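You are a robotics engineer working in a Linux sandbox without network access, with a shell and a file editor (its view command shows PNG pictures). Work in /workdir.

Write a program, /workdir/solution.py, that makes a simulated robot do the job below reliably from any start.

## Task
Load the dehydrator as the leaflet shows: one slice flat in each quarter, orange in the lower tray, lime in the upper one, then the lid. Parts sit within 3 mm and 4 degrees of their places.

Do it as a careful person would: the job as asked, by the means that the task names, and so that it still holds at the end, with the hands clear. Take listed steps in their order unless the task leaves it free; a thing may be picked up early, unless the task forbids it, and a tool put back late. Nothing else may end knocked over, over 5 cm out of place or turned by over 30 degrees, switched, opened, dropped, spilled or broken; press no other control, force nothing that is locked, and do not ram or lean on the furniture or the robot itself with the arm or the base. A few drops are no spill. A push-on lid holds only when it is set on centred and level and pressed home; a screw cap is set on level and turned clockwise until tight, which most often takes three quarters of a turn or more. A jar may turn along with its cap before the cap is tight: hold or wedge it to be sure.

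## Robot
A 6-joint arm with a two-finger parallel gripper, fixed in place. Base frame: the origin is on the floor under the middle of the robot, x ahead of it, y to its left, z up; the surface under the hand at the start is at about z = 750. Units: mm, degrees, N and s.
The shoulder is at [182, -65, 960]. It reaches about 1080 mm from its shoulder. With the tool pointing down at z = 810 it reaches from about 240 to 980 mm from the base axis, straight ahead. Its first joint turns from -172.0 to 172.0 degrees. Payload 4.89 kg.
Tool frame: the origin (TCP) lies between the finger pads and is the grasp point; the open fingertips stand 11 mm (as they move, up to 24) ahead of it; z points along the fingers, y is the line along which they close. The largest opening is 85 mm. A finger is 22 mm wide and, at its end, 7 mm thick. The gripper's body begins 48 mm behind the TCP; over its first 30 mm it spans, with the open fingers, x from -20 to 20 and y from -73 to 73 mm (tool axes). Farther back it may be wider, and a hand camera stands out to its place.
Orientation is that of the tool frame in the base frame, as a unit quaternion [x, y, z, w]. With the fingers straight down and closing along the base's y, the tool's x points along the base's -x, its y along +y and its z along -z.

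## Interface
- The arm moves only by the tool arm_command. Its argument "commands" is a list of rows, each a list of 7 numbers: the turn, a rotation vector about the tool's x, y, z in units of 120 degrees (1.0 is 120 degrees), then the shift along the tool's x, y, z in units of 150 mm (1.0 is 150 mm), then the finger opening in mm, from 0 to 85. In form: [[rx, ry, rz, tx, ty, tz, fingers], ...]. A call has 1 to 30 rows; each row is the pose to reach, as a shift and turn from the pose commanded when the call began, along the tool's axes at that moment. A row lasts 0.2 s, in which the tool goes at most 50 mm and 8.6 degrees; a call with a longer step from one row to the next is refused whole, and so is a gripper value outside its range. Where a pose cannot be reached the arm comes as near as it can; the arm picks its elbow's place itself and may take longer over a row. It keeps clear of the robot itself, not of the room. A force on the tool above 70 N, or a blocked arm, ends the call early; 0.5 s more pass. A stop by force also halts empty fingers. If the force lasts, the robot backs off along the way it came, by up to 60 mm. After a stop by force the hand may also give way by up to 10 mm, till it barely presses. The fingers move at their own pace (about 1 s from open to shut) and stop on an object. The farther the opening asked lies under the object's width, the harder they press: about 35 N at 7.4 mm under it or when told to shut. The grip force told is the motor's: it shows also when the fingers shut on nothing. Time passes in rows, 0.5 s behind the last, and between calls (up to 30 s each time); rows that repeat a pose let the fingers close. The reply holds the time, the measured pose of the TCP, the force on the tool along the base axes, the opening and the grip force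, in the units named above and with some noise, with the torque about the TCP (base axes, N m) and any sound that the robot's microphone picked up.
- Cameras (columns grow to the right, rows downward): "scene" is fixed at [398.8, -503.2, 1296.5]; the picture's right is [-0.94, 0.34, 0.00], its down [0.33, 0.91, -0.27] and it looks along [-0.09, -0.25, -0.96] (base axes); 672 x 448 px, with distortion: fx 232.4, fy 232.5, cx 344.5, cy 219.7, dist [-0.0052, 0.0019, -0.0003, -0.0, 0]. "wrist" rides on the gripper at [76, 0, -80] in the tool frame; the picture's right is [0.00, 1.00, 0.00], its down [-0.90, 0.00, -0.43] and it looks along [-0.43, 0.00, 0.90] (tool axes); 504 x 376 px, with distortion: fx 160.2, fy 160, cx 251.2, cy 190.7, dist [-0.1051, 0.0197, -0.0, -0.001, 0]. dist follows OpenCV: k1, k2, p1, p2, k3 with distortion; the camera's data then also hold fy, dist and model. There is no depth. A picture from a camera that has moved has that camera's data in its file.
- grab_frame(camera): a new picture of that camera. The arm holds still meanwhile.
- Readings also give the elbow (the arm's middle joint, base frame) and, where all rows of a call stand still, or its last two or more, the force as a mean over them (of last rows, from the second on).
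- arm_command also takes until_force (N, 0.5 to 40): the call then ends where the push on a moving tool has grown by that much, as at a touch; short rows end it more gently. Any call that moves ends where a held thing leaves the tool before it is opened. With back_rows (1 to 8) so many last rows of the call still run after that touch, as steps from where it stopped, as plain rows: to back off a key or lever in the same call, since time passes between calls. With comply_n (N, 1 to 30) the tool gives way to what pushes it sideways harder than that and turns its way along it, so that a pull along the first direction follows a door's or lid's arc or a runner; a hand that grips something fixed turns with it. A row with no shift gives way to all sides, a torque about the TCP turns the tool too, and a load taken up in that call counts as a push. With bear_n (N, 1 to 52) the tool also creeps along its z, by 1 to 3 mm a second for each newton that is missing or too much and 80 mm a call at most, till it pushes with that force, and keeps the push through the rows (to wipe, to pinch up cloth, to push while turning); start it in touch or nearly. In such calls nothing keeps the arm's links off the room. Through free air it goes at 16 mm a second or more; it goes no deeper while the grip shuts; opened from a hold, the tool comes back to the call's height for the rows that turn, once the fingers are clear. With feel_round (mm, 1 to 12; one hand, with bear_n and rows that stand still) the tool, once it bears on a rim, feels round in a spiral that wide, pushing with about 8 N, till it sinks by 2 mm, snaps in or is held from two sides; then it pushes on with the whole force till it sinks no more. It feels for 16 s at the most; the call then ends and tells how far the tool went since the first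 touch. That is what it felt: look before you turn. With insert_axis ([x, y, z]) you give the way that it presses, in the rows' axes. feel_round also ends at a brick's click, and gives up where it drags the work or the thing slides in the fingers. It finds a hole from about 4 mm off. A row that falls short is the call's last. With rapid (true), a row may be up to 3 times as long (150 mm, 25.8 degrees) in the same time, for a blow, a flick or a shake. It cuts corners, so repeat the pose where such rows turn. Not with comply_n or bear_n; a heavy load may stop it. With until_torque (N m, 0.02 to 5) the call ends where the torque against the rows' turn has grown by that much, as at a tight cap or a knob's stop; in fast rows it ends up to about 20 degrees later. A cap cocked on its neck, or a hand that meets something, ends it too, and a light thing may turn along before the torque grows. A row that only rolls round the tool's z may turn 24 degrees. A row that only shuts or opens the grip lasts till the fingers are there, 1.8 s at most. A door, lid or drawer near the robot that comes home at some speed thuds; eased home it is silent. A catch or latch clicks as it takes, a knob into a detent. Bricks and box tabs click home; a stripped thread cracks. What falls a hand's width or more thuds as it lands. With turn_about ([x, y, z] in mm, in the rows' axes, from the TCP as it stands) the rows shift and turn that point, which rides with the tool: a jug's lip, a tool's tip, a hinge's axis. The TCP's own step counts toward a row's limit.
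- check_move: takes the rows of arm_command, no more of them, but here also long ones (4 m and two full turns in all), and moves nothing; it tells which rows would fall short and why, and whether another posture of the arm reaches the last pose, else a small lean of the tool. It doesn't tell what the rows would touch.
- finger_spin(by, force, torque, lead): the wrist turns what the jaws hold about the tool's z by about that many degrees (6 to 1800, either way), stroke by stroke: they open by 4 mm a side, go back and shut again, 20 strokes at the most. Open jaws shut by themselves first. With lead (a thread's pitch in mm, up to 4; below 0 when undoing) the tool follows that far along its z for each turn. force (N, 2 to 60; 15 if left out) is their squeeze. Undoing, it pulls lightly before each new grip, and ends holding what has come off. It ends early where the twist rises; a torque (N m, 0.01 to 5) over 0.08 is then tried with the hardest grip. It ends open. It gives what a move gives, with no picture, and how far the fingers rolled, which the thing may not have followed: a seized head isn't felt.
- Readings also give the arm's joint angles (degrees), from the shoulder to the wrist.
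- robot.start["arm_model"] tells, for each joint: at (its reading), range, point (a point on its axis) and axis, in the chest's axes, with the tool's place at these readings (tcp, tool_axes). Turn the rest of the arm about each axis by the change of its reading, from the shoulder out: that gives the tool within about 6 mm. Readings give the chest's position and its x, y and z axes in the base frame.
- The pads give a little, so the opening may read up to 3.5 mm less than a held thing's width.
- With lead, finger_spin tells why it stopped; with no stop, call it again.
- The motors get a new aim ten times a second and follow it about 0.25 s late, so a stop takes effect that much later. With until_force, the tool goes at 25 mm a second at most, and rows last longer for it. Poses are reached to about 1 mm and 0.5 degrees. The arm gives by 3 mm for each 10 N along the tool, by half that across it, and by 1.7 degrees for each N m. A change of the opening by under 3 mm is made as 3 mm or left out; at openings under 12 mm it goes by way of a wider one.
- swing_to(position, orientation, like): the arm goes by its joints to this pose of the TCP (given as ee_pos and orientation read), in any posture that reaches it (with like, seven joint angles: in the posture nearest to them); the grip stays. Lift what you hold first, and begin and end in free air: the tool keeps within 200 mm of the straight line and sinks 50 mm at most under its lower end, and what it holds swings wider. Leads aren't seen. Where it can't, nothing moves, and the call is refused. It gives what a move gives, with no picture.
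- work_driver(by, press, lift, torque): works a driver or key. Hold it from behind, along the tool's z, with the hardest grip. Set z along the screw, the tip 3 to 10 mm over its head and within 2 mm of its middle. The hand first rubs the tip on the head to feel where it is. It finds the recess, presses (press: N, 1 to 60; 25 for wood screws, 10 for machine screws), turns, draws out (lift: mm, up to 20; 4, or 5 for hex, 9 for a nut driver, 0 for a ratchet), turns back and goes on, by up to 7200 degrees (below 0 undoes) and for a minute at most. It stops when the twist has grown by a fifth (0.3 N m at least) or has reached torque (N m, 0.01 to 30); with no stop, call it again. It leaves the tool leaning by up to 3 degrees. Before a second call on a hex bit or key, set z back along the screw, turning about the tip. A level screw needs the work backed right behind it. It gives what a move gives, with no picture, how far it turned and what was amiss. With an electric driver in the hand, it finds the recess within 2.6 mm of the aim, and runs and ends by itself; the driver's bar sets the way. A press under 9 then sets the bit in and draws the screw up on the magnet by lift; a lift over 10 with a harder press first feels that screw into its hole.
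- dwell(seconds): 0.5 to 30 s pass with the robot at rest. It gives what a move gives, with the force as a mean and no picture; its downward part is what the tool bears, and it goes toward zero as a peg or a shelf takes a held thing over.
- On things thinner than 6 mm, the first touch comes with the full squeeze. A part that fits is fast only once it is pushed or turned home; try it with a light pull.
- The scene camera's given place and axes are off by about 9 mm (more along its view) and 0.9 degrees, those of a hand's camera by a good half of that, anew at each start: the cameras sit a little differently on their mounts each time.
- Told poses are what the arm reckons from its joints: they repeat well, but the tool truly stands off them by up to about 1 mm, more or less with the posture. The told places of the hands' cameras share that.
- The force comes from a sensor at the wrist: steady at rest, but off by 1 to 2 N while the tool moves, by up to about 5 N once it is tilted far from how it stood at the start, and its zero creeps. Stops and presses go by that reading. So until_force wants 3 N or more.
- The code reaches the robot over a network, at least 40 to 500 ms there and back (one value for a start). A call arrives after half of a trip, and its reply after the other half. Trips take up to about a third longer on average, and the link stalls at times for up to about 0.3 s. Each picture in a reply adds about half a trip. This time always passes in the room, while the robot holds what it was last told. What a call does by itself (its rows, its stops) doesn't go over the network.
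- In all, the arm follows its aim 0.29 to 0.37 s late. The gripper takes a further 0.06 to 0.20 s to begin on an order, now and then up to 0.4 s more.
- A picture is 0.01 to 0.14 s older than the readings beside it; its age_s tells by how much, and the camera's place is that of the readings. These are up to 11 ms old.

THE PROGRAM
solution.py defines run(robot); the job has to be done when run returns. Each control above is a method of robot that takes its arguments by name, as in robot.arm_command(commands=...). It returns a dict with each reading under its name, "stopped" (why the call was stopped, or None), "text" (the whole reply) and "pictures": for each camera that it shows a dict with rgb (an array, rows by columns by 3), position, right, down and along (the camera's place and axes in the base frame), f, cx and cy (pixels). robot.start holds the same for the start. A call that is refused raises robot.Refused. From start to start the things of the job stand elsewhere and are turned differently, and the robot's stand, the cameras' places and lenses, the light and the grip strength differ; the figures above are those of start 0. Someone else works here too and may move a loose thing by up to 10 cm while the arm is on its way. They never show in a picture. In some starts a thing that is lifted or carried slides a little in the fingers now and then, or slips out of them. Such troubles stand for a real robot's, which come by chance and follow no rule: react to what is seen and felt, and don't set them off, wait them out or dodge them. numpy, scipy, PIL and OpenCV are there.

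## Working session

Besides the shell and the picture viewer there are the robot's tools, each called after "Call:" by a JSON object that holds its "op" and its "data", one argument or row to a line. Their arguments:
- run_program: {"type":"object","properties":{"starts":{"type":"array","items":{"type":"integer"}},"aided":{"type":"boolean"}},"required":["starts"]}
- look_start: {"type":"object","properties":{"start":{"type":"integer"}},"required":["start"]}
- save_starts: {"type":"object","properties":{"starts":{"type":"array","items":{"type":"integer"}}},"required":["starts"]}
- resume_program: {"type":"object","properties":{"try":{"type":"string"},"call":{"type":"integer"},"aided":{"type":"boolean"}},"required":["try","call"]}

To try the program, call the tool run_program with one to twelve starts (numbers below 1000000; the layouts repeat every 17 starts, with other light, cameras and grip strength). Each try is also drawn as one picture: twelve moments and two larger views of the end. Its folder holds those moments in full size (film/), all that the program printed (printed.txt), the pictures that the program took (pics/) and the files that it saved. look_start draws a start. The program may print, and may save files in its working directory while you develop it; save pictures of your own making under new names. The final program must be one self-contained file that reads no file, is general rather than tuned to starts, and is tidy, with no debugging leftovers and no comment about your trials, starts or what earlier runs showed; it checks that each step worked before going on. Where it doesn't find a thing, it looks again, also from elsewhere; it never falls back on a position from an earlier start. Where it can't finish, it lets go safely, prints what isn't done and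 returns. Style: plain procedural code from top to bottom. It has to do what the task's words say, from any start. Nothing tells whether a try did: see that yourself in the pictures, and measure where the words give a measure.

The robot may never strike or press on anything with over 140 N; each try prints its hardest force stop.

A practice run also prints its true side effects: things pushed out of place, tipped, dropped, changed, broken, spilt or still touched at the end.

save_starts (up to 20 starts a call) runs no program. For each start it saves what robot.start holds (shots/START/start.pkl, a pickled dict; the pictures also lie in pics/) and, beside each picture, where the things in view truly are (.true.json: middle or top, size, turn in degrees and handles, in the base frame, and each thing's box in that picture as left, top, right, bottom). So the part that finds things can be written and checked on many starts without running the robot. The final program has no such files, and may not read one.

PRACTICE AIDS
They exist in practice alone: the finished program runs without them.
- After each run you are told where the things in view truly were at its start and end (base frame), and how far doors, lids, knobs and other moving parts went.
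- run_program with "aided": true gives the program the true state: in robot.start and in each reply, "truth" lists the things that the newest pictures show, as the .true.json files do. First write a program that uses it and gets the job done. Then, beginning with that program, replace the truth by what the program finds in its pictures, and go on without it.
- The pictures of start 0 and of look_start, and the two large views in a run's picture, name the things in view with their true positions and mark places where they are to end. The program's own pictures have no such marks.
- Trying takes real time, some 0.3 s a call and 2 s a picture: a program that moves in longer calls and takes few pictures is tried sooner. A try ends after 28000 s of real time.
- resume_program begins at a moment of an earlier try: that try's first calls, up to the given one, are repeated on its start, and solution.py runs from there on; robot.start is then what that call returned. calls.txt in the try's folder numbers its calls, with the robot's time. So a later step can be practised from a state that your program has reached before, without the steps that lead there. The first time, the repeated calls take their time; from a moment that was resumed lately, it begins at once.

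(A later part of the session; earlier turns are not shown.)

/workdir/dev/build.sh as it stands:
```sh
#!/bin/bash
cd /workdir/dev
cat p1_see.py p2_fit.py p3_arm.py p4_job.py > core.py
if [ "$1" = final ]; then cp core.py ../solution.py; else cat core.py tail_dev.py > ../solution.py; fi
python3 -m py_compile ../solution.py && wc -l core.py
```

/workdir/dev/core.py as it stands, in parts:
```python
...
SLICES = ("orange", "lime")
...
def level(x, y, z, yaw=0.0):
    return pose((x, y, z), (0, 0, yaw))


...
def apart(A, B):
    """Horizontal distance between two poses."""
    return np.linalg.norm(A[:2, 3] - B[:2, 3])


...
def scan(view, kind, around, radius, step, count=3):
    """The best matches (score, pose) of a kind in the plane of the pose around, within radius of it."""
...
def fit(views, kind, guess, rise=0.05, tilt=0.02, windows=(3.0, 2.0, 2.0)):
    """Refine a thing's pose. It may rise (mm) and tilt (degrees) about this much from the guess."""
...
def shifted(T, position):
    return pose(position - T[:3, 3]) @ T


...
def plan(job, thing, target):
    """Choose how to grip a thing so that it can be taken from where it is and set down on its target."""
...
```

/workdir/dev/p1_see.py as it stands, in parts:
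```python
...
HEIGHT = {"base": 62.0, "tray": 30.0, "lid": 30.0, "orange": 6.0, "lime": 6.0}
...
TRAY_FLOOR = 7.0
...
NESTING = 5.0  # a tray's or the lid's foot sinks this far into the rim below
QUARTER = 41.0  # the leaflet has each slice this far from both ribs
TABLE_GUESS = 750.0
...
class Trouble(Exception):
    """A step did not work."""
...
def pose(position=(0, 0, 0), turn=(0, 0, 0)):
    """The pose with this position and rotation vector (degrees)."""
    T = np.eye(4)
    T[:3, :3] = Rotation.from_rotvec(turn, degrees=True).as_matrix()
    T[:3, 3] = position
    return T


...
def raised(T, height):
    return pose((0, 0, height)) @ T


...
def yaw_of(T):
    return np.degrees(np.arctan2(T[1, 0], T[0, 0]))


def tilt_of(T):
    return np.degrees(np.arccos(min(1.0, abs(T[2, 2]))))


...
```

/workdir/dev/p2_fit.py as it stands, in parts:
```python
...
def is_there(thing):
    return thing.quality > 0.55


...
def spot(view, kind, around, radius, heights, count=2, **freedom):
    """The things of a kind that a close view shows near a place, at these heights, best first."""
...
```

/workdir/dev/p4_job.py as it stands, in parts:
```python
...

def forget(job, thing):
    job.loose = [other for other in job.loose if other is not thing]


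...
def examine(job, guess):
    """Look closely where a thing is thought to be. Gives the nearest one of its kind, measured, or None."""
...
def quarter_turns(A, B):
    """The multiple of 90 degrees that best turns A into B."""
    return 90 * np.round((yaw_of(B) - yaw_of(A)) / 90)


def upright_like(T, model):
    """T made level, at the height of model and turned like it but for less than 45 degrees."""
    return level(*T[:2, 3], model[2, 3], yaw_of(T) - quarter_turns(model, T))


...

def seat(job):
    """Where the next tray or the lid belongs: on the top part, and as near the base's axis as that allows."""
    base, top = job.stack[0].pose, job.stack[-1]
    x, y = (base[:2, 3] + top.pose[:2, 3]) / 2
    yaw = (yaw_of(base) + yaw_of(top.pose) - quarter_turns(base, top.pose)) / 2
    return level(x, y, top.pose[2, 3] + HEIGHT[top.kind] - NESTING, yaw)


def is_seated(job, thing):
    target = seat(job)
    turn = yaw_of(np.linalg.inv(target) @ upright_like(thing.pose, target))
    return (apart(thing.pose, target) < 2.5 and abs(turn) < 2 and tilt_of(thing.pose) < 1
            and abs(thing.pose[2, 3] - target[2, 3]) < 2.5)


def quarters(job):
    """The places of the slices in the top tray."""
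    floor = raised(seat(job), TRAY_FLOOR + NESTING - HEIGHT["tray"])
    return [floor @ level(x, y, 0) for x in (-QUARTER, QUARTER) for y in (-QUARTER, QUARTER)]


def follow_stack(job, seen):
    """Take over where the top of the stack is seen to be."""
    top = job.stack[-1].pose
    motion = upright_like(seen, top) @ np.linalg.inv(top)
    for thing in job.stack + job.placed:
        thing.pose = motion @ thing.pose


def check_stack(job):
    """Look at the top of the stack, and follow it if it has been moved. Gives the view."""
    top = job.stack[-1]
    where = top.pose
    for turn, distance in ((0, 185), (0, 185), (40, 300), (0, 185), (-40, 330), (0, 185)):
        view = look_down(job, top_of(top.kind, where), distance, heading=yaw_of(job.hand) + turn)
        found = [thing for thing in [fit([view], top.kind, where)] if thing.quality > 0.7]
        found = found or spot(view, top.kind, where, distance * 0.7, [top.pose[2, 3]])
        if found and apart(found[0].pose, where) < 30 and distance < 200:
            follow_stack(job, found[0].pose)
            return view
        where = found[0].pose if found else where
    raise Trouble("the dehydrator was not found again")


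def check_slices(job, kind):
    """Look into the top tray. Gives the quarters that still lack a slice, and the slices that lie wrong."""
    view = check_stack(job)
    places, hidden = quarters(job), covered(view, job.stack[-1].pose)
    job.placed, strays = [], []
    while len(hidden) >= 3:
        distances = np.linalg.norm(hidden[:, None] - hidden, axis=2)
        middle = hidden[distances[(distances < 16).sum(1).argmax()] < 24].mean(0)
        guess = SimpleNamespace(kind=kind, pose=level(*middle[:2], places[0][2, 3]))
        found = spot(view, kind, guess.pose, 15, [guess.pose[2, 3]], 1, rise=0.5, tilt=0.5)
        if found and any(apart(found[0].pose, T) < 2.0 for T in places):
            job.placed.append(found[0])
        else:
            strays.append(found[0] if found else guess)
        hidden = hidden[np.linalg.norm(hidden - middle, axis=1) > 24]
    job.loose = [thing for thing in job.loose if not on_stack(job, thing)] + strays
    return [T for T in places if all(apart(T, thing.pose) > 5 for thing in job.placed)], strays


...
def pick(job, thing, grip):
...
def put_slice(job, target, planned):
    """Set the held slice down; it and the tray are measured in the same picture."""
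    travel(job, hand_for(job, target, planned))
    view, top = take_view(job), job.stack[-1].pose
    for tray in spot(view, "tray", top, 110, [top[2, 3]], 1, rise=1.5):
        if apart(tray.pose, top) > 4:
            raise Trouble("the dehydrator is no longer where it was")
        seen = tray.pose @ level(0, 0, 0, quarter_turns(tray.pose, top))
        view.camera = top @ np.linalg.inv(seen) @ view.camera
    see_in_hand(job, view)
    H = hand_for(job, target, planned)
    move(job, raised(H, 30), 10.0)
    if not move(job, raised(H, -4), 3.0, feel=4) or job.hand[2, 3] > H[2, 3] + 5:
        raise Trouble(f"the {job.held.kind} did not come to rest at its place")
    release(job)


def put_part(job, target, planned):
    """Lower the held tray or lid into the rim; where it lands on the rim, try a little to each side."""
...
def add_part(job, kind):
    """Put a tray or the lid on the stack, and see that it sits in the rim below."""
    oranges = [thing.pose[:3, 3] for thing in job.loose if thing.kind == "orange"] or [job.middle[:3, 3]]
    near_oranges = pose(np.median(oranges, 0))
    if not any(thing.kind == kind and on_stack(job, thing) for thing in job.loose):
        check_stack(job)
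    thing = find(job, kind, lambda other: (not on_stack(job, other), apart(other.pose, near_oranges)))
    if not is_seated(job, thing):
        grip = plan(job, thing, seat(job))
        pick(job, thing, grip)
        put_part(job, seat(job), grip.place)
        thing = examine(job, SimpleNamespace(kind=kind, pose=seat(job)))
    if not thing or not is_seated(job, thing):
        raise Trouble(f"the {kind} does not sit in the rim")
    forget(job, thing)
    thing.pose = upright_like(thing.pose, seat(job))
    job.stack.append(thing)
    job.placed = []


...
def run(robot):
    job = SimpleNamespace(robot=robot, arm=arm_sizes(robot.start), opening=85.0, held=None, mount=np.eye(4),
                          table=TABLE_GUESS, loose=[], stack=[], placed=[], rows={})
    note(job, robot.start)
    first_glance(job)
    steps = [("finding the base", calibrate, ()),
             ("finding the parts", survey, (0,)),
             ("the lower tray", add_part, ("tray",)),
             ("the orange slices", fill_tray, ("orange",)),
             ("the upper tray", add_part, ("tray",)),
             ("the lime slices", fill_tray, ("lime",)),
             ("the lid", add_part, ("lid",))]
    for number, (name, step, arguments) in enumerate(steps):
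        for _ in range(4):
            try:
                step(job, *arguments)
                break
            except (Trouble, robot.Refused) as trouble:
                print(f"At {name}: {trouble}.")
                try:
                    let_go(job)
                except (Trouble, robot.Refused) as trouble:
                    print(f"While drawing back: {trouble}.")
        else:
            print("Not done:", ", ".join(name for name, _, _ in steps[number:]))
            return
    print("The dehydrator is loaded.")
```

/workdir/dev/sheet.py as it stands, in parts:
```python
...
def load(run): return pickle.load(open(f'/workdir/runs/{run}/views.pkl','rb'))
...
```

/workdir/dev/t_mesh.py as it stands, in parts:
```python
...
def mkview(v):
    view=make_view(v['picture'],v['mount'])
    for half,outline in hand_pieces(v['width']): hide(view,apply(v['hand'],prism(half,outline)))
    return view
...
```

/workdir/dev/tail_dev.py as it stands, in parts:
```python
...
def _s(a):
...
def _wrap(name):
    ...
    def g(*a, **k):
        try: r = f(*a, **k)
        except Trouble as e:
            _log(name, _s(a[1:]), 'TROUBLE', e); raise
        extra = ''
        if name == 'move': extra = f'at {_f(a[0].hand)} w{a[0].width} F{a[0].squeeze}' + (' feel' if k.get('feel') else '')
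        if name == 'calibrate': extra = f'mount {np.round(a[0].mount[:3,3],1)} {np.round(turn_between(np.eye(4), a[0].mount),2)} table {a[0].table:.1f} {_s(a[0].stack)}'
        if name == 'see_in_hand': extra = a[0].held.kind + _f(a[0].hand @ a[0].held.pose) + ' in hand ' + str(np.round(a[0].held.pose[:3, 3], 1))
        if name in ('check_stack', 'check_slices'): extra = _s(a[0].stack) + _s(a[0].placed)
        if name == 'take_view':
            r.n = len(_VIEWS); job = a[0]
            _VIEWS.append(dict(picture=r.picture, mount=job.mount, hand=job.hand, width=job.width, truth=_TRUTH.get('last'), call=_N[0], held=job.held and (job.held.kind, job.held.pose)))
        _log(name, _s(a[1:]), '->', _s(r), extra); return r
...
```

```bash
cd /workdir/dev && cat lg.sh tr.sh; grep -E "check_stack|see_in_hand|examine.*(tray|lid)|put_part|calibrate|TRUTH" ../runs/013_start13/log.txt | cut -c1-330 | head -90
```

```text
#!/bin/bash
# lg.sh RUN FROM TO [width]  : log lines between calls FROM..TO without moves
awk -v a=$2 -v b=$3 '{n=substr($1,2)+0; if(n>=a&&n<=b)print}' /workdir/runs/$1/log.txt | grep -v "${SKIP:- move | set_fingers | take_view | find }" -E | sed -E 's/np.float64\(([0-9]+)[.0-9]*\)/\1/g; s/ y-?0.0 t0.0//g; s/([0-9]\.[0-9])[0-9]{3,}/\1/g' | cut -c1-${4:-230}
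#!/bin/bash
# lines before each step-level trouble
grep -vE " move | set_fingers | find | follow_stack | check_stack |take_view" /workdir/runs/$1/log.txt | sed -E 's/np.float64\(([0-9]+)[.0-9]*\)/\1/g; s/ y-?0.[01] t0.[01]//g; s/([0-9]\.[0-9])[0-9]{3,}/\1/g; s/ \[base.*//' | grep -E -m ${2:-2} -B${3:-7} "(add_part|fill_tray|calibrate) \[.*TROUBLE" | cut -c1-${4:-200}
[2 10s] TRUTH [('base', 372, -683, 781, -176, 0), ('tray', 590, -673, 765, -180, 0), ('orange', 656, -483, 767, -164, 0), ('orange', 593, -501, 767, -124, 0), ('orange', 531, -519, 767, -84, 0), ('orange', 468, -537, 767, -44, 0), ('tray', 180, -637, 765, 177, 0), ('lime', 274, -506, 767, 172, 0), ('lime', 210, -497, 767, -148, 
[21 47s] calibrate [] -> None mount [0.4 2.1 7.2] [0.03 0.08 0.35] table 750.3 [base(371.2,-685.6,750.3 y3.9 t0.0)q0.95]
[26 59s] check_stack [] -> view9 [base(370.9,-685.4,750.3 y4.0 t0.0)q0.95][]
[29 62s] examine [tray(587.9,-675.7,750.3 y0.0 t0.0)q0.89] -> tray(589.2,-674.5,750.7 y-0.0 t0.0)q0.92 
[39 76s] TRUTH [('tray', 371, -685, 844, -176, 0)]
[39 76s] see_in_hand [view12] -> None tray(370.6,-685.8,830.3 y4.0 t0.1) in hand [ 0.8  0.5 36.5]
[43 83s] put_part [(370.9,-685.4,807.3 y4.0 t0.0) (370.9,-685.4,844.4 y24.0 t0.0)] -> None 
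[45 84s] TRUTH [('tray', 371, -685, 822, -176, 0)]
[45 84s] examine [tray(370.9,-685.4,807.3 y4.0 t0.0)q0.00] -> tray(370.6,-686.2,808.1 y4.0 t0.0)q0.90 
[47 85s] check_stack [] -> view14 [base(370.9,-685.4,750.3 y4.0 t0.0)q0.95 tray(370.5,-686.3,807.3 y4.0 t0.0)q0.90][]
[61 105s] TRUTH [('orange', 415, -723, 862, -89, 1)]
[61 105s] see_in_hand [view18] -> None orange(414.9,-724.7,859.6 y34.0 t1.5) in hand [ 0.2  0.4 19.6]
[68 115s] TRUTH [('orange', 415, -722, 817, -89, 0)]
[68 115s] check_stack [] -> view19 [base(370.8,-685.4,750.3 y3.9 t0.0)q0.95 tray(370.4,-686.2,807.3 y3.9 t0.0)q0.90][]
[82 135s] TRUTH [('orange', 333, -728, 864, -130, 1)]
[82 135s] see_in_hand [view23] -> None orange(331.7,-729.3,861.4 y33.5 t1.0) in hand [-0.   0.1 19.1]
[89 145s] TRUTH [('orange', 334, -728, 817, -130, 0)]
[89 145s] check_stack [] -> view24 [base(370.9,-685.6,750.3 y3.9 t0.0)q0.95 tray(370.5,-686.5,807.3 y4.0 t0.0)q0.90][orange(414.3,-724.1,814.4 y0.0 t0.1)q0.88]
[103 162s] TRUTH [('orange', 411, -642, 864, -50, 1)]
[103 162s] see_in_hand [view28] -> None orange(410.4,-644.1,861.4 y34.2 t3.5) in hand [-0.1  0.8 18.8]
[110 173s] TRUTH [('orange', 408, -641, 817, -50, 0)]
[110 173s] check_stack [] -> view29 [base(370.9,-685.5,750.3 y4.0 t0.0)q0.95 tray(370.6,-686.4,807.3 y4.0 t0.0)q0.90][orange(333.0,-729.4,814.4 y0.0 t0.1)q0.98 orange(414.3,-724.0,814.4 y0.0 t0.1)q0.88]
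[124 190s] TRUTH [('orange', 327, -647, 863, -10, 0)]
[124 190s] see_in_hand [view33] -> None orange(327.0,-647.9,860.1 y33.5 t1.7) in hand [ 0.3  0.4 19.3]
[131 200s] TRUTH [('orange', 327, -647, 817, -11, 0)]
[131 200s] check_stack [] -> view34 [base(370.9,-685.6,750.3 y4.0 t0.0)q0.95 tray(370.5,-686.4,807.3 y4.0 t0.0)q0.90][orange(333.0,-729.6,814.4 y0.0 t0.0)q0.98 orange(414.3,-724.0,814.4 y0.0 t0.1)q0.88 orange(407.3,-642.5,814.4 y0.0 t0.0)q0.85]
[133 201s] check_stack [] -> view35 [base(370.8,-685.5,750.3 y4.0 t0.0)q0.95 tray(370.5,-686.4,807.3 y4.0 t0.0)q0.90][orange(333.0,-729.5,814.4 y0.0 t0.1)q0.98 orange(414.2,-724.0,814.4 y0.0 t0.1)q0.88 orange(407.2,-642.5,814.4 y0.0 t0.0)q0.88 orange(326.4,-648.1,814.3 y0.0 t0.0)q0.98]
[135 203s] examine [tray(179.9,-639.7,750.3 y86.7 t0.0)q0.87] -> tray(178.5,-638.5,751.0 y87.3 t0.0)q0.96 
[145 218s] TRUTH [('tray', 371, -686, 869, -176, 0)]
[145 218s] see_in_hand [view38] -> None tray(370.7,-687.2,855.2 y94.0 t0.3) in hand [ 0.5  0.8 36.5]
[149 225s] put_part [(370.7,-686.0,832.3 y4.0 t0.0) (370.7,-686.0,869.4 y-1.0 t0.0)] -> None 
[151 227s] TRUTH [('orange', 408, -640, 817, -50, 0), ('orange', 327, -646, 817, -11, 0), ('tray', 371, -684, 847, -176, 0)]
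[151 227s] examine [tray(370.7,-686.0,832.3 y4.0 t0.0)q0.00] -> tray(370.3,-685.8,833.2 y4.1 t0.0)q0.94 
[153 229s] check_stack [] -> view40 [base(370.7,-685.4,750.3 y3.9 t0.0)q0.95 tray(370.3,-686.3,807.3 y4.0 t0.0)q0.90 tray(370.1,-685.7,832.3 y4.1 t0.0)q0.94][]
[167 251s] TRUTH [('lime', 414, -724, 886, -99, 0)]
[167 251s] see_in_hand [view44] -> None lime(413.6,-725.8,884.1 y-31.4 t2.3) in hand [ 1.7  0.3 20.6]
[174 261s] TRUTH [('lime', 415, -722, 842, -100, 0)]
[174 261s] check_stack [] -> view45 [base(370.6,-685.7,750.3 y4.0 t0.0)q0.95 tray(370.3,-686.6,807.3 y4.0 t0.0)q0.90 tray(370.1,-686.0,832.3 y4.1 t0.0)q0.94][]
[188 280s] TRUTH [('lime', 333, -730, 885, -140, 0)]
[188 280s] see_in_hand [view49] -> None lime(332.3,-731.7,882.7 y-31.3 t1.0) in hand [ 1.2  0.7 20.3]
[195 290s] TRUTH [('tray', 371, -685, 847, -176, 0), ('lime', 333, -728, 842, -140, 0), ('lime', 414, -723, 842, -100, 0)]
[195 290s] check_stack [] -> view50 [base(370.3,-685.9,750.3 y4.0 t0.0)q0.95 tray(370.0,-686.8,807.3 y4.0 t0.0)q0.90 tray(369.8,-686.2,832.3 y4.1 t0.0)q0.94][lime(413.5,-724.4,839.4 y0.0 t0.0)q0.88]
[209 307s] TRUTH [('lime', 409, -641, 887, -178, 1)]
[209 307s] see_in_hand [view54] -> None lime(409.8,-643.0,883.8 y-30.5 t0.3) in hand [ 0.8  0.2 20. ]
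[216 317s] TRUTH [('lime', 408, -641, 842, -179, 0)]
[218 319s] check_stack [] -> view56 [base(370.4,-686.0,750.3 y4.0 t0.0)q0.95 tray(370.1,-686.9,807.3 y4.0 t0.0)q0.90 tray(369.9,-686.3,832.3 y4.1 t0.0)q0.94][lime(332.3,-729.6,839.4 y-0.0 t0.0)q0.90 lime(413.5,-724.4,839.4 y-0.0 t0.1)q0.85]
[232 335s] TRUTH [('lime', 327, -648, 886, 141, 1)]
[232 335s] see_in_hand [view60] -> None lime(326.7,-650.2,883.4 y-31.4 t0.4) in hand [ 0.7  0.6 20.4]
[239 345s] TRUTH [('lime', 326, -646, 842, 141, 0)]
[239 345s] check_stack [] -> view61 [base(370.5,-686.2,750.3 y4.0 t0.0)q0.95 tray(370.2,-687.0,807.3 y4.0 t0.0)q0.90 tray(370.0,-686.4,832.3 y4.1 t0.0)q0.94][lime(332.4,-729.9,839.3 y0.0 t0.0)q0.92 lime(413.6,-724.6,839.4 y0.0 t0.1)q0.83 lime(407.2,-642.4,839.4 y0.0 t0.0)q0.83]
[241 346s] check_stack [] -> view62 [base(370.5,-686.3,750.3 y4.0 t0.0)q0.95 tray(370.2,-687.2,807.3 y4.1 t0.0)q0.90 tray(370.0,-686.6,832.3 y4.1 t0.0)q0.94][lime(332.4,-730.0,839.4 y0.0 t0.0)q0.94 lime(413.6,-724.7,839.4 y0.0 t0.1)q0.88 lime(407.1,-642.6,839.4 y0.0 t0.0)q0.88 lime(325.3,-647.2,839.3 y0.0 t0.0)q0.98]
[244 352s] examine [lid(-66.1,-763.7,750.3 y50.0 t0.0)q0.44] -> lid(-65.7,-764.5,750.5 y51.9 t0.0)q1.00 
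[255 371s] TRUTH [('lid', 370, -686, 896, 4, 0)]
[255 371s] see_in_hand [view65] -> None lid(369.8,-687.1,881.9 y93.9 t0.2) in hand [-0.4  0.3 34.5]
[259 378s] put_part [(370.3,-686.5,857.3 y4.1 t0.0) (370.3,-686.5,891.7 y9.1 t0.0)] -> None 
[261 379s] TRUTH [('lime', 408, -642, 842, -179, 0), ('lime', 333, -729, 842, -140, 0), ('lime', 415, -723, 842, -100, 0), ('lid', 370, -686, 872, 4, 0)]
[261 379s] examine [lid(370.3,-686.5,857.3 y4.1 t0.0)q0.00] -> lid(369.5,-687.5,857.2 y4.0 t0.0)q1.00 
```

View /workdir/runs/013_start13/film.png

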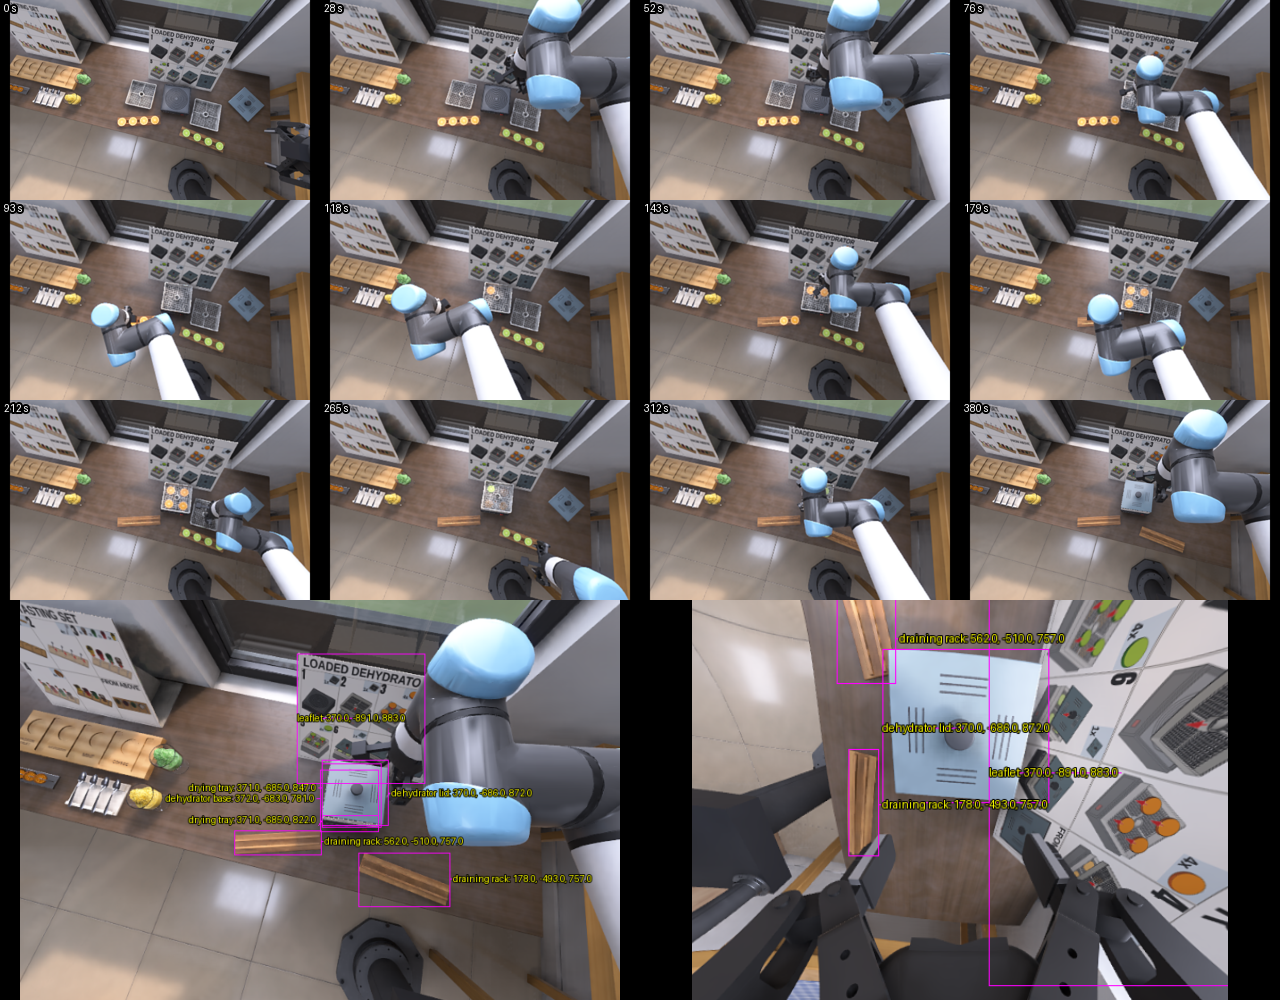

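```bash
cd /workdir/dev; SKIP="XXXX" ./lg.sh 013_start13 250 262 260
```

```text
[250 361s] set_fingers [0] -> None 
[251 362s] move [(-64.8,-763.7,797.5 y-33.2 t0.4) 4.0] -> False at (-65.8,-763.7,797.2 y-33.2 t0.4) w31.6 F35.0
[251 362s] pick [lid(-65.7,-764.5,750.5 y51.9 t0.0)q1.00 cost 3.8 pick (-65.7,-764.5,784.8 y-33.1 t0.0) place (370.3,-686.5,891.7 y9.1 t0.0) open 50.0] -> None 
[252 364s] move [(-65.8,-763.7,915.4 y-33.2 t0.4) 25.0] -> False at (-65.4,-764.0,915.6 y-33.2 t0.4) w31.6 F35.2
[253 366s] move [(-59.4,-692.8,915.4 y-33.2 t0.4) 25.0] -> False at (-59.7,-693.1,915.3 y-33.2 t0.5) w31.6 F35.4
[254 371s] move [(370.4,-685.3,915.4 y9.0 t0.4) 25.0] -> False at (369.9,-686.7,916.4 y8.8 t0.4) w31.6 F34.8
[255 371s] TRUTH [('lid', 370, -686, 896, 4, 0)]
[255 371s] take_view [] -> view65 
[255 371s] see_in_hand [view65] -> None lid(369.8,-687.1,881.9 y93.9 t0.2) in hand [-0.4  0.3 34.5]
[256 372s] move [(370.5,-686.0,901.8 y9.1 t0.3) 10.0] -> False at (371.0,-685.5,901.5 y9.3 t0.4) w31.6 F34.7
[257 374s] move [(370.5,-686.0,887.8 y9.1 t0.3) 1.5] -> True at (370.2,-686.6,892.5 y8.8 t0.4) w31.6 F35.2 feel
[258 376s] set_fingers [44.0] -> None 
[259 378s] move [(370.0,-686.6,920.5 y8.8 t0.8) 7.0] -> False at (369.8,-686.6,920.6 y8.8 t0.8) w44.5 F0.1
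[259 378s] put_part [(370.3,-686.5,857.3 y4.1 t0.0) (370.3,-686.5,891.7 y9.1 t0.0)] -> None 
[260 379s] move [(309.0,-696.0,997.3 y8.8 t0.0) 45.0] -> False at (309.7,-695.3,997.9 y8.8 t0.4) w85.2 F0.0
[261 379s] TRUTH [('lime', 408, -642, 842, -179, 0), ('lime', 333, -729, 842, -140, 0), ('lime', 415, -723, 842, -100, 0), ('lid', 370, -686, 872, 4, 0)]
[261 379s] take_view [] -> view66 
[261 379s] spot [lid (370.3,-686.5,857.3 y4.1 t0.0) 125 [857.3]] -> [lid(369.5,-687.5,857.2 y4.0 t0.2)q1.00] 
[261 379s] examine [lid(370.3,-686.5,857.3 y4.1 t0.0)q0.00] -> lid(369.5,-687.5,857.2 y4.0 t0.0)q1.00 
[261 379s] add_part [lid] -> None 
[261 379s] cpu 33.5
```

```bash
cd /workdir/dev && ./tr.sh 013_start2 2 12 260; echo; ./tr.sh 013_start5 2 10 260
```

```text
[10 25s] spot
[12 26s] spot
[14 29s] spot
[21 45s] spot
[21 45s] calibrate [] -> None mount [ 0.8 -2.7 -2.3] [-0.64  0.42 -0.38] table 749.9
[24 52s] survey [0] -> [tray(659.4,-698.1,749.9 y6.7 t0.0)q0.87 tray(213.4,-720.1,749.9 y83.3 t0.0)q0.86 orange(457.4,-524.1,763.9)q0.66 orange(523.4,-530.1,763.9)q0.64 orange(587.4,-536.1,763.9)q0.62 orange(653.4,-542.1,763.9)q0.60 lime(265.4,-578.1,763.9)q0.
[28 61s] spot [tray (659.4,-698.1,749.9 y6.7 t0.0) 125 [749.8]] -> [tray(658.8,-698.1,750.5 y5.7 t0.1)q0.96] 
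[28 61s] examine [tray(659.4,-698.1,749.9 y6.7 t0.0)q0.87] -> tray(658.8,-698.1,750.5 y5.7 t0.0)q0.96 
[28 61s] plan [tray(658.8,-698.1,750.5 y5.7 t0.0)q0.96 (424.9,-722.0,806.9 y1.7 t0.0)] -> cost 7.5 pick (658.2,-698.1,788.5 y0.7 t6.0) place (424.2,-722.0,845.0 y-3.3 t6.0) open 48.0 
[35 71s] pick [tray(658.8,-698.1,750.5 y5.7 t0.0)q0.96 cost 7.5 pick (658.2,-698.1,788.5 y0.7 t6.0) place (424.2,-722.0,845.0 y-3.3 t6.0) open 48.0] -> None 
[36 72s] STOPPED stopped in row 3: the held thing left the tool; the commanded pose is now the measured one
[36 72s] put_part [(424.9,-722.0,806.9 y1.7 t0.0) (424.2,-722.0,845.0 y-3.3 t6.0)] TROUBLE the tray slipped out of the fingers
[36 72s] add_part [tray] TROUBLE the tray slipped out of the fingers
[38 75s] let_go [] -> None 
[40 78s] TRUTH [('tray', 658, -699, 765, -173, 0)]
[42 80s] spot [tray (658.4,-698.5,749.9) 125 [749.8]] -> [tray(659.2,-698.6,750.2 y6.6 t0.1)q0.98] 
[42 80s] examine [tray(658.4,-698.5,749.9)q1.00] -> tray(659.2,-698.6,750.2 y6.6 t0.0)q0.98 
[42 80s] plan [tray(659.2,-698.6,750.2 y6.6 t0.0)q0.98 (424.6,-721.9,806.9 y1.7 t0.0)] -> cost 7.0 pick (658.5,-698.6,788.3 y1.6 t6.0) place (424.0,-721.8,845.0 y-3.3 t6.0) open 48.0 
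[45 83s] TRUTH [('tray', 705, -735, 765, -173, 0)]
[45 83s] pick [tray(659.2,-698.6,750.2 y6.6 t0.0)q0.98 cost 7.0 pick (658.5,-698.6,788.3 y1.6 t6.0) place (424.0,-721.8,845.0 y-3.3 t6.0) open 48.0] TROUBLE the tray is no longer where it was
[45 83s] add_part [tray] TROUBLE the tray is no longer where it was

[44 86s] add_part [tray] -> None 
[46 87s] check_slices [orange] -> [[(377.5,-770.0,814.0 y0.7 t0.0) (376.5,-688.0,814.0 y0.7 t0.0) (459.5,-768.9,814.0 y0.7 t0.0) (458.5,-686.9,814.0 y0.7 t0.0)] []]
[48 90s] spot [orange (716.3,-538.5,764.0) 125 [764.0 750.0] 5] -> [orange(587.9,-551.7,766.2)q1.00 orange(715.2,-538.0,765.1 y-0.0 t1.2)q0.92 orange(651.4,-544.8,765.6)q0.92] 
[50 92s] second_look [orange(715.2,-538.0,765.1 y-0.0 t1.2)q0.92] -> orange(715.1,-538.0,764.0)q0.93 
[50 92s] examine [orange(716.3,-538.5,764.0)q0.55] -> orange(715.1,-538.0,764.0)q0.93 
[50 92s] plan [orange(715.1,-538.0,764.0)q0.93 (459.5,-768.9,814.0 y0.7 t0.0)] -> cost 9.8 pick (715.1,-538.0,782.9 y5.0 t0.0) place (459.5,-768.9,832.9 y-44.3 t0.0) open 62.0 
[57 101s] pick [orange(715.1,-538.0,764.0)q0.93 cost 9.8 pick (715.1,-538.0,782.9 y5.0 t0.0) place (459.5,-768.9,832.9 y-44.3 t0.0) open 62.0] -> None 
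[60 107s] TRUTH [('orange', 458, -769, 863, 136, 1)]
[60 107s] spot [tray (418.2,-728.3,807.0 y0.8 t0.0) 110 [807.0] 1] -> [tray(427.8,-727.9,806.7 y0.9 t0.0)q0.56] 
[60 107s] put_slice [(459.5,-768.9,814.0 y0.7 t0.0) (459.5,-768.9,832.9 y-44.3 t0.0)] TROUBLE the dehydrator is no longer where it was
[60 107s] fill_tray [orange] TROUBLE the dehydrator is no longer where it was
--
[67 124s] TRUTH [('orange', 713, -540, 767, -174, 0)]
[67 124s] check_slices [orange] -> [[(377.3,-770.0,814.0 y0.7 t0.0) (376.3,-688.0,814.0 y0.7 t0.0) (459.3,-769.0,814.0 y0.7 t0.0) (458.2,-687.0,814.0 y0.7 t0.0)] []]
[69 126s] spot [orange (715.0,-538.3,750.0) 125 [764.0 750.0] 5] -> [orange(651.3,-544.7,765.7 y0.0 t0.2)q0.94 orange(587.9,-551.6,766.4 y-0.0 t0.5)q0.94 orange(714.0,-538.6,755.8 y-0.0 t3.2)q0.92] 
[71 128s] second_look [orange(714.0,-538.6,755.8 y-0.0 t3.2)q0.92] -> orange(714.8,-538.4,764.0)q0.92 
[71 128s] examine [orange(715.0,-538.3,750.0)q1.00] -> orange(714.8,-538.4,764.0)q0.92 
[71 128s] plan [orange(714.8,-538.4,764.0)q0.92 (459.3,-769.0,814.0 y0.7 t0.0)] -> cost 9.7 pick (714.8,-538.4,782.9 y5.0 t0.0) place (459.3,-769.0,832.9 y-44.3 t0.0) open 62.0 
[78 139s] pick [orange(714.8,-538.4,764.0)q0.92 cost 9.7 pick (714.8,-538.4,782.9 y5.0 t0.0) place (459.3,-769.0,832.9 y-44.3 t0.0) open 62.0] -> None 
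[81 144s] TRUTH [('orange', 458, -769, 862, 137, 0)]
[81 144s] spot [tray (417.9,-728.4,807.0 y0.8 t0.0) 110 [807.0] 1] -> [tray(428.1,-727.8,806.6 y0.8 t0.0)q0.57] 
[81 144s] put_slice [(459.3,-769.0,814.0 y0.7 t0.0) (459.3,-769.0,832.9 y-44.3 t0.0)] TROUBLE the dehydrator is no longer where it was
[81 144s] fill_tray [orange] TROUBLE the dehydrator is no longer where it was
```

```bash
cd /workdir/dev && cat t_hover.py sheet.py t_mesh.py | head -90; grep -B3 "put_slice.*TROUBLE" ../runs/013_start5/log.txt | grep take_view; grep -h "spot \[tray.* 110 " ../runs/013_start*/log.txt | sed -E 's/.*spot \[tray \(([^ ]*) .*-> //' | sed -E 's/.*q([0-9.]+).*/\1/' | sort | uniq -c
```

```text
from core import *
from sheet import load
from t_mesh import mkview
import sys
rng=np.random.default_rng(0); good=[];bad=[]
for run in sys.argv[1:]:
    V=load(run); o=[]
    for v in V:
        if not v['held'] or v['held'][0] not in SLICES: continue
        t=max([t for t in v['truth'] if 'tray' in t['name']],key=lambda t:t['centre'][2])
        T=level(*t['centre'][:2],t['centre'][2]-15.2,t['yaw']); view=mkview(v)
        f=fit([view],'tray',T,windows=(3.0,3.0,2.0)); m=f.marks[0]; e=misfit(m,f.pose)
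        sc=scan(view,'tray',f.pose,2,1.5,1)[0][0]; good.append((f.quality,sc))
        if f.quality<0.62: print(run,'%.2f'%f.quality,[(z,(m.points[:,2]==z).sum(),(abs(e[m.points[:,2]==z])<.6).sum()) for z in (30,24.5,12,6.5)],m.looked_at,'scan %.2f'%sc)
        a=rng.uniform(0,6.3);r=rng.uniform(15,80)
        f=fit([view],'tray',T@level(r*np.cos(a),r*np.sin(a),0),windows=(3.0,3.0,2.0)); bad.append((f.quality,scan(view,'tray',f.pose,2,1.5,1)[0][0]))
print(np.quantile(good,[0,.05,.5],axis=0),np.quantile(bad,[.5,.9,1],axis=0))
import sys, pickle, cv2, numpy as np
def load(run): return pickle.load(open(f'/workdir/runs/{run}/views.pkl','rb'))
def sheet(ims, out, cols=3, scale=1.0):
    ims=[cv2.resize(i,None,fx=scale,fy=scale,interpolation=cv2.INTER_CUBIC) for i in ims]
    while len(ims)%cols: ims.append(np.zeros_like(ims[0]))
    cv2.imwrite(out, np.vstack([np.hstack(ims[i:i+cols]) for i in range(0,len(ims),cols)])[...,::-1])
if __name__=='__main__':
    V=load(sys.argv[1]); ims=[]
    for n in sys.argv[2:]:
        im=np.ascontiguousarray(V[int(n)]['picture']['rgb']).copy()
        cv2.putText(im,n,(4,16),0,0.6,(255,255,0),2); ims.append(im)
    sheet(ims,'/tmp/sheet.png',min(3,len(ims)), 1.0 if len(ims)>2 else 1.5)
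from core import *
from sheet import load
import sys
np.set_printoptions(linewidth=200, precision=2, suppress=True)
def mkview(v):
    view=make_view(v['picture'],v['mount'])
    for half,outline in hand_pieces(v['width']): hide(view,apply(v['hand'],prism(half,outline)))
    return view
if __name__=='__main__':
  V=load('008_start1')
  for n,z in ((34,807),(45,832),(40,832)):
    view=mkview(V[n]); t=fit([view],'tray',level(414,-719,z,83.8))
    line=np.arange(-70,70.1,3.5)
    P=np.stack([*np.meshgrid(line,line),np.full((len(line),)*2,6.5)],-1)
    L=sample(view,'light',apply(t.pose,P))
    holes=L[1::2,1::2]; bars=(L[:-1:2,:-1:2]+L[2::2,:-1:2]+L[:-1:2,2::2]+L[2::2,2::2])/4
    c=(bars-holes)/(bars+10)
    print(n,t.quality); print(np.round(c*100).astype(int))
[60 107s] take_view [] -> view18 
[81 144s] take_view [] -> view23 
      1 0.56
      1 0.57
      2 0.62
      1 0.66
      1 0.67
      1 0.69
      2 0.70
      3 0.71
      3 0.72
      4 0.73
      7 0.74
      2 0.75
      3 0.77
      5 0.78
      8 0.79
      8 0.80
      2 0.81
      6 0.82
      6 0.83
      5 0.84
      2 0.85
      3 0.86
```

```bash
cd /workdir/dev && python3 sheet.py 013_start5 18 23 && cat > t_hover2.py <<'EOF'
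from core import *
from sheet import load
from t_mesh import mkview
import sys,glob,os
rng=np.random.default_rng(0); rows=[]
for run in sys.argv[1:]:
    V=load(run)
    for i,v in enumerate(V):
        if not v['held'] or v['held'][0] not in SLICES: continue
        t=max([t for t in v['truth'] if 'tray' in t['name']],key=lambda t:t['centre'][2])
        T=level(*t['centre'][:2],t['centre'][2]-15.2,t['yaw']); view=mkview(v)
        f=fit([view],'tray',T,rise=1.5)
        sc=scan(view,'tray',level(*T[:3,3]),110,1.25,3)
        g=[fit([view],'tray',S,rise=1.5) for _,S in sc]
        a=rng.uniform(0,6.3);r=rng.uniform(10,100)
        b=fit([view],'tray',T@level(r*np.cos(a),r*np.sin(a),0),rise=1.5)
        rows.append((f.quality,apart(f.pose,T),g[0].quality,apart(g[0].pose,T),b.quality))
        if f.quality<0.66 or apart(g[0].pose,T)>3.5 or b.quality>0.55: print(run,i,np.round(rows[-1],2),[(round(s,2),round(apart(S,T))) for s,S in sc], round(r))
rows=np.array(rows); print(np.quantile(rows,[0,.05,.5,.95,1],axis=0).round(2))
EOF
python3 t_hover2.py $(cd ../runs; ls -d 013_start*)
```

```text
013_start1 49 [0.81 1.06 0.81 1.06 0.62] [(np.float32(0.87), 1), (np.float32(0.4), 89), (np.float32(0.3), 96)] 10
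013_start13 44 [0.61 1.88 0.62 1.88 0.29] [(np.float32(0.4), 2), (np.float32(0.27), 94), (np.float32(0.27), 111)] 40
013_start4 18 [0.66 1.11 0.65 1.11 0.23] [(np.float32(0.38), 1), (np.float32(0.31), 130), (np.float32(0.27), 95)] 81
013_start5 23 [ 0.7   1.84  0.57 12.13  0.25] [(np.float32(0.37), 13), (np.float32(0.28), 97), (np.float32(0.27), 115)] 31
013_start5 59 [0.84 1.92 0.84 1.92 0.62] [(np.float32(0.71), 2), (np.float32(0.34), 90), (np.float32(0.32), 108)] 11
013_start6 58 [0.62 1.77 0.62 1.77 0.29] [(np.float32(0.65), 2), (np.float32(0.3), 97), (np.float32(0.29), 111)] 60
[[ 0.61  0.31  0.57  0.31  0.11]
 [ 0.68  0.54  0.67  0.54  0.15]
 [ 0.79  1.32  0.79  1.32  0.27]
 [ 0.85  1.97  0.85  1.98  0.46]
 [ 0.87  2.25  0.86 12.13  0.62]]
```

View /tmp/sheet.png

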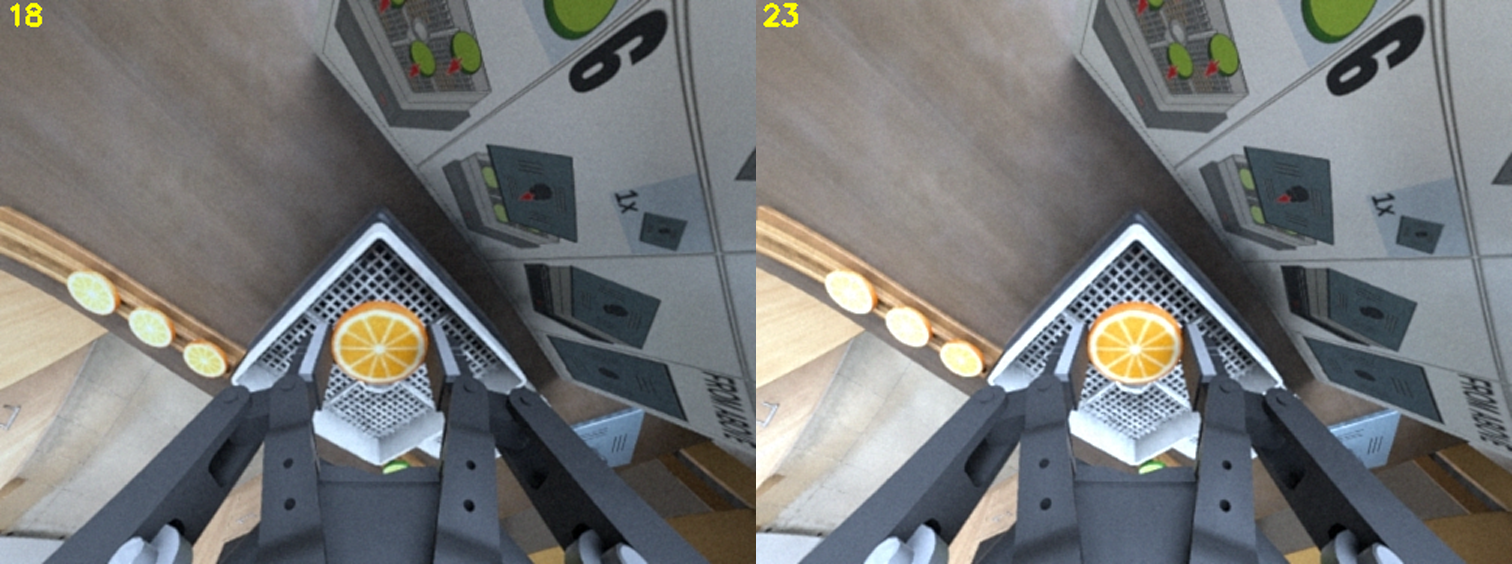

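```bash
cd /workdir/dev && cat > t_err.py <<'EOF'
import re,glob,sys,numpy as np
rows=[]
for f in glob.glob('/workdir/runs/%s_start*/log.txt'%sys.argv[1]):
    prev=None
    for l in open(f):
        m=re.search(r'\] move \[\(([-\d.]+),([-\d.]+),([-\d.]+) .*?\] -> (\w+) at \(([-\d.]+),([-\d.]+),([-\d.]+)',l)
        if not m:
            if 'set_fingers' in l: prev=None
            continue
        g=np.array(m.group(1,2,3),float); a=np.array(m.group(5,6,7),float); feel='feel' in l; stop=m.group(4)=='True'
        if prev is not None: rows.append([*(a-g)[:2],*prev[0][:2],np.linalg.norm(g-prev[1]),feel,stop,prev[2],prev[3]])
        prev=(a-g,a,stop,np.linalg.norm(g-prev[1]) if prev else 0)
R=np.array(rows,float)
for name,sel in (('small',(R[:,4]<40)&(R[:,5]==0)&(R[:,7]==0)),('small after long',(R[:,4]<40)&(R[:,5]==0)&(R[:,8]>100)),('feel nostop',(R[:,5]==1)&(R[:,6]==0)),('feel stop',R[:,6]==1),('long',R[:,4]>100)):
    r=R[sel]; e=r[:,:2].ravel(); p=r[:,2:4].ravel()
    print(name,len(r),'sd',e.std().round(2),'prev sd',p.std().round(2),'slope',np.polyfit(p,e,1).round(2),'resid',np.std(e-np.polyval(np.polyfit(p,e,1),p)).round(2))
EOF
python3 t_err.py 013; sed -n 1,12p ../runs/013_start13/calls.txt | cut -c1-300
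```

```text
small 333 sd 0.37 prev sd 0.47 slope [-0.26 -0.02] resid 0.35
small after long 117 sd 0.43 prev sd 0.62 slope [-0.22 -0.04] resid 0.41
feel nostop 96 sd 0.4 prev sd 0.45 slope [-0.29 -0.03] resid 0.37
feel stop 111 sd 0.37 prev sd 0.44 slope [-0.11 -0.06] resid 0.37
long 472 sd 0.59 prev sd 0.46 slope [-0.33 -0.01] resid 0.57
1 10.1 s arm_command
2 10.2 s grab_frame
3 16.4 s arm_command
4 16.5 s grab_frame
5 19.7 s arm_command
6 19.7 s grab_frame
7 22.2 s arm_command
8 22.2 s grab_frame
9 25.1 s arm_command
10 25.1 s grab_frame
11 28.1 s arm_command
12 28.2 s grab_frame
```

```bash
cd /workdir/dev && python3 - <<'EOF'
s=open('p4_job.py').read()
old=s[s.index('def seat(job):'):s.index('def is_seated')]
new='''def seat(job):
    """Where the next tray or the lid belongs: on the top part, and as near the base's axis as that allows."""
    base, top = job.stack[0].pose, job.stack[-1]
    share = min(1.0, max(0.5, PLAY / (apart(base, top.pose) + 1e-9)))
    x, y = share * base[:2, 3] + (1 - share) * top.pose[:2, 3]
    yaw = (yaw_of(base) + yaw_of(top.pose) - quarter_turns(base, top.pose)) / 2
    return level(x, y, top.pose[2, 3] + HEIGHT[top.kind] - NESTING, yaw)


'''
s=s.replace(old,new)
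old=s[s.index('def is_seated'):s.index('def quarters')]
new='''def lies_at(T, target, tolerance=2.5):
    turn = yaw_of(np.linalg.inv(target) @ upright_like(T, target))
    return apart(T, target) < tolerance and abs(turn) < 2 and tilt_of(T) < 1 and abs(T[2, 3] - target[2, 3]) < 2.5


'''
s=s.replace(old,new)
s=s.replace('''    floor = raised(seat(job), TRAY_FLOOR + NESTING - HEIGHT["tray"])
''','''    tray = job.stack[-1].pose
    floor = shifted(seat(job), np.r_[(tray[:2, 3] + job.stack[0].pose[:2, 3]) / 2, tray[2, 3] + TRAY_FLOOR])
''')
old=s[s.index('def follow_stack'):s.index('def check_stack')]
new='''def follow_stack(job, seen):
    """Take over where the top of the stack is seen to be. A tray may shift a little in the rim below."""
    top = job.stack[-1].pose
    seen = upright_like(seen, top)
    for thing in job.stack[-1:] if lies_at(seen, top) else job.stack:
        thing.pose = seen @ np.linalg.inv(top) @ thing.pose


'''
s=s.replace(old,new)
s=s.replace('''    for tray in spot(view, "tray", top, 110, [top[2, 3]], 1, rise=1.5):
''','''    trays = [fit([view], "tray", top, rise=1.5)] + spot(view, "tray", top, 110, [top[2, 3]], 1, rise=1.5)
    tray = max(trays, key=lambda thing: thing.quality)
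    if is_there(tray):
''')
old=s[s.index('    if not is_seated(job, thing):'):s.index('    forget(job, thing)\n    thing.pose = upright_like')]
new='''    for tolerance in (1.3, 1.3, 1.8):
        if thing and not lies_at(thing.pose, seat(job), tolerance):
            grip = plan(job, thing, seat(job))
            pick(job, thing, grip)
            put_part(job, seat(job), grip.place)
            thing = examine(job, SimpleNamespace(kind=kind, pose=seat(job)))
    if not thing or not lies_at(thing.pose, seat(job)):
        raise Trouble(f"the {kind} does not sit in the rim")
'''
s=s.replace(old,new)
s=s.replace('''    job.stack.append(thing)
    job.placed = []
''','''    job.stack.append(thing)
''')
s=s.replace('job.placed, strays = [], []','placed, strays = [], []').replace('job.placed.append','placed.append').replace('for thing in job.placed)]','for thing in placed)]').replace(' placed=[],','')
open('p4_job.py','w').write(s)
s=open('p1_see.py').read()
s=s.replace('QUARTER = 41.0','PLAY = 0.8  # and may be set this far off that rim\'s middle\nQUARTER = 41.0')
open('p1_see.py','w').write(s)
s=open('tail_dev.py').read()
s=s.replace("_s(a[0].stack) + _s(a[0].placed)","_s(a[0].stack)")
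open('tail_dev.py','w').write(s)
EOF
grep -n "placed" p4_job.py; ./build.sh; grep -h "examine \[\(tray\|lid\).*q0.00" ../runs/013_start*/log.txt | python3 -c "
import sys,re,numpy as np
E=[]
for l in sys.stdin:
    m=re.findall(r'(tray|lid)\(([-\d.]+),([-\d.]+),([-\d.]+)',l)
    if len(m)==2: E.append([m[0][0]=='lid',*(np.array(m[1][1:],float)-np.array(m[0][1:],float))])
E=np.array(E); print(E.round(1).T); print(E.mean(0),E.std(0))"
```

```text
240:    placed, strays = [], []
247:            placed.append(found[0])
252:    return [T for T in places if all(apart(T, thing.pose) > 5 for thing in placed)], strays
1089 core.py
[[ 0.   0.   1.   0.   0.   1.   0.   0.   1.   0.   0.   1.   0.   0.
   1.   0.   0.   1.   0.   0.   1.   0.   0.   1.   0.   0.   1. ]
 [-0.3  0.4  0.2 -0.5 -0.5 -0.3 -0.3 -0.4 -0.8 -0.7  0.  -0.3 -0.5 -0.8
   0.5 -0.5 -1.  -0.6  0.4 -0.3 -0.5  1.3  0.7  0.7 -0.3 -0.3 -0.4]
 [-0.4  0.5 -0.4 -0.5  0.6 -0.2 -0.8  0.2 -1.   0.4 -0.1  0.1  0.6 -0.6
  -0.7  0.2 -0.8 -0.3  0.2  0.5 -0.2 -0.4 -1.  -0.7  0.1 -0.1 -0.7]
 [ 0.4  0.8  0.   0.5  0.9 -0.1  0.8  0.9 -0.1  0.2  0.3 -0.1  0.5  0.3
   0.   1.   1.1  0.2  0.4  1.  -0.2  1.1  1.9  0.1  0.4  0.3 -0.1]]
[ 0.33333333 -0.18888889 -0.2037037   0.46296296] [0.47140452 0.53217467 0.4879902  0.49302404]
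```

```bash
cd /workdir/dev && sed -i 's/abs(T\[2, 3\] - target\[2, 3\]) < 2.5/abs(T[2, 3] - target[2, 3]) < 3.2/' p4_job.py && ./build.sh
```

```text
1089 core.py
```

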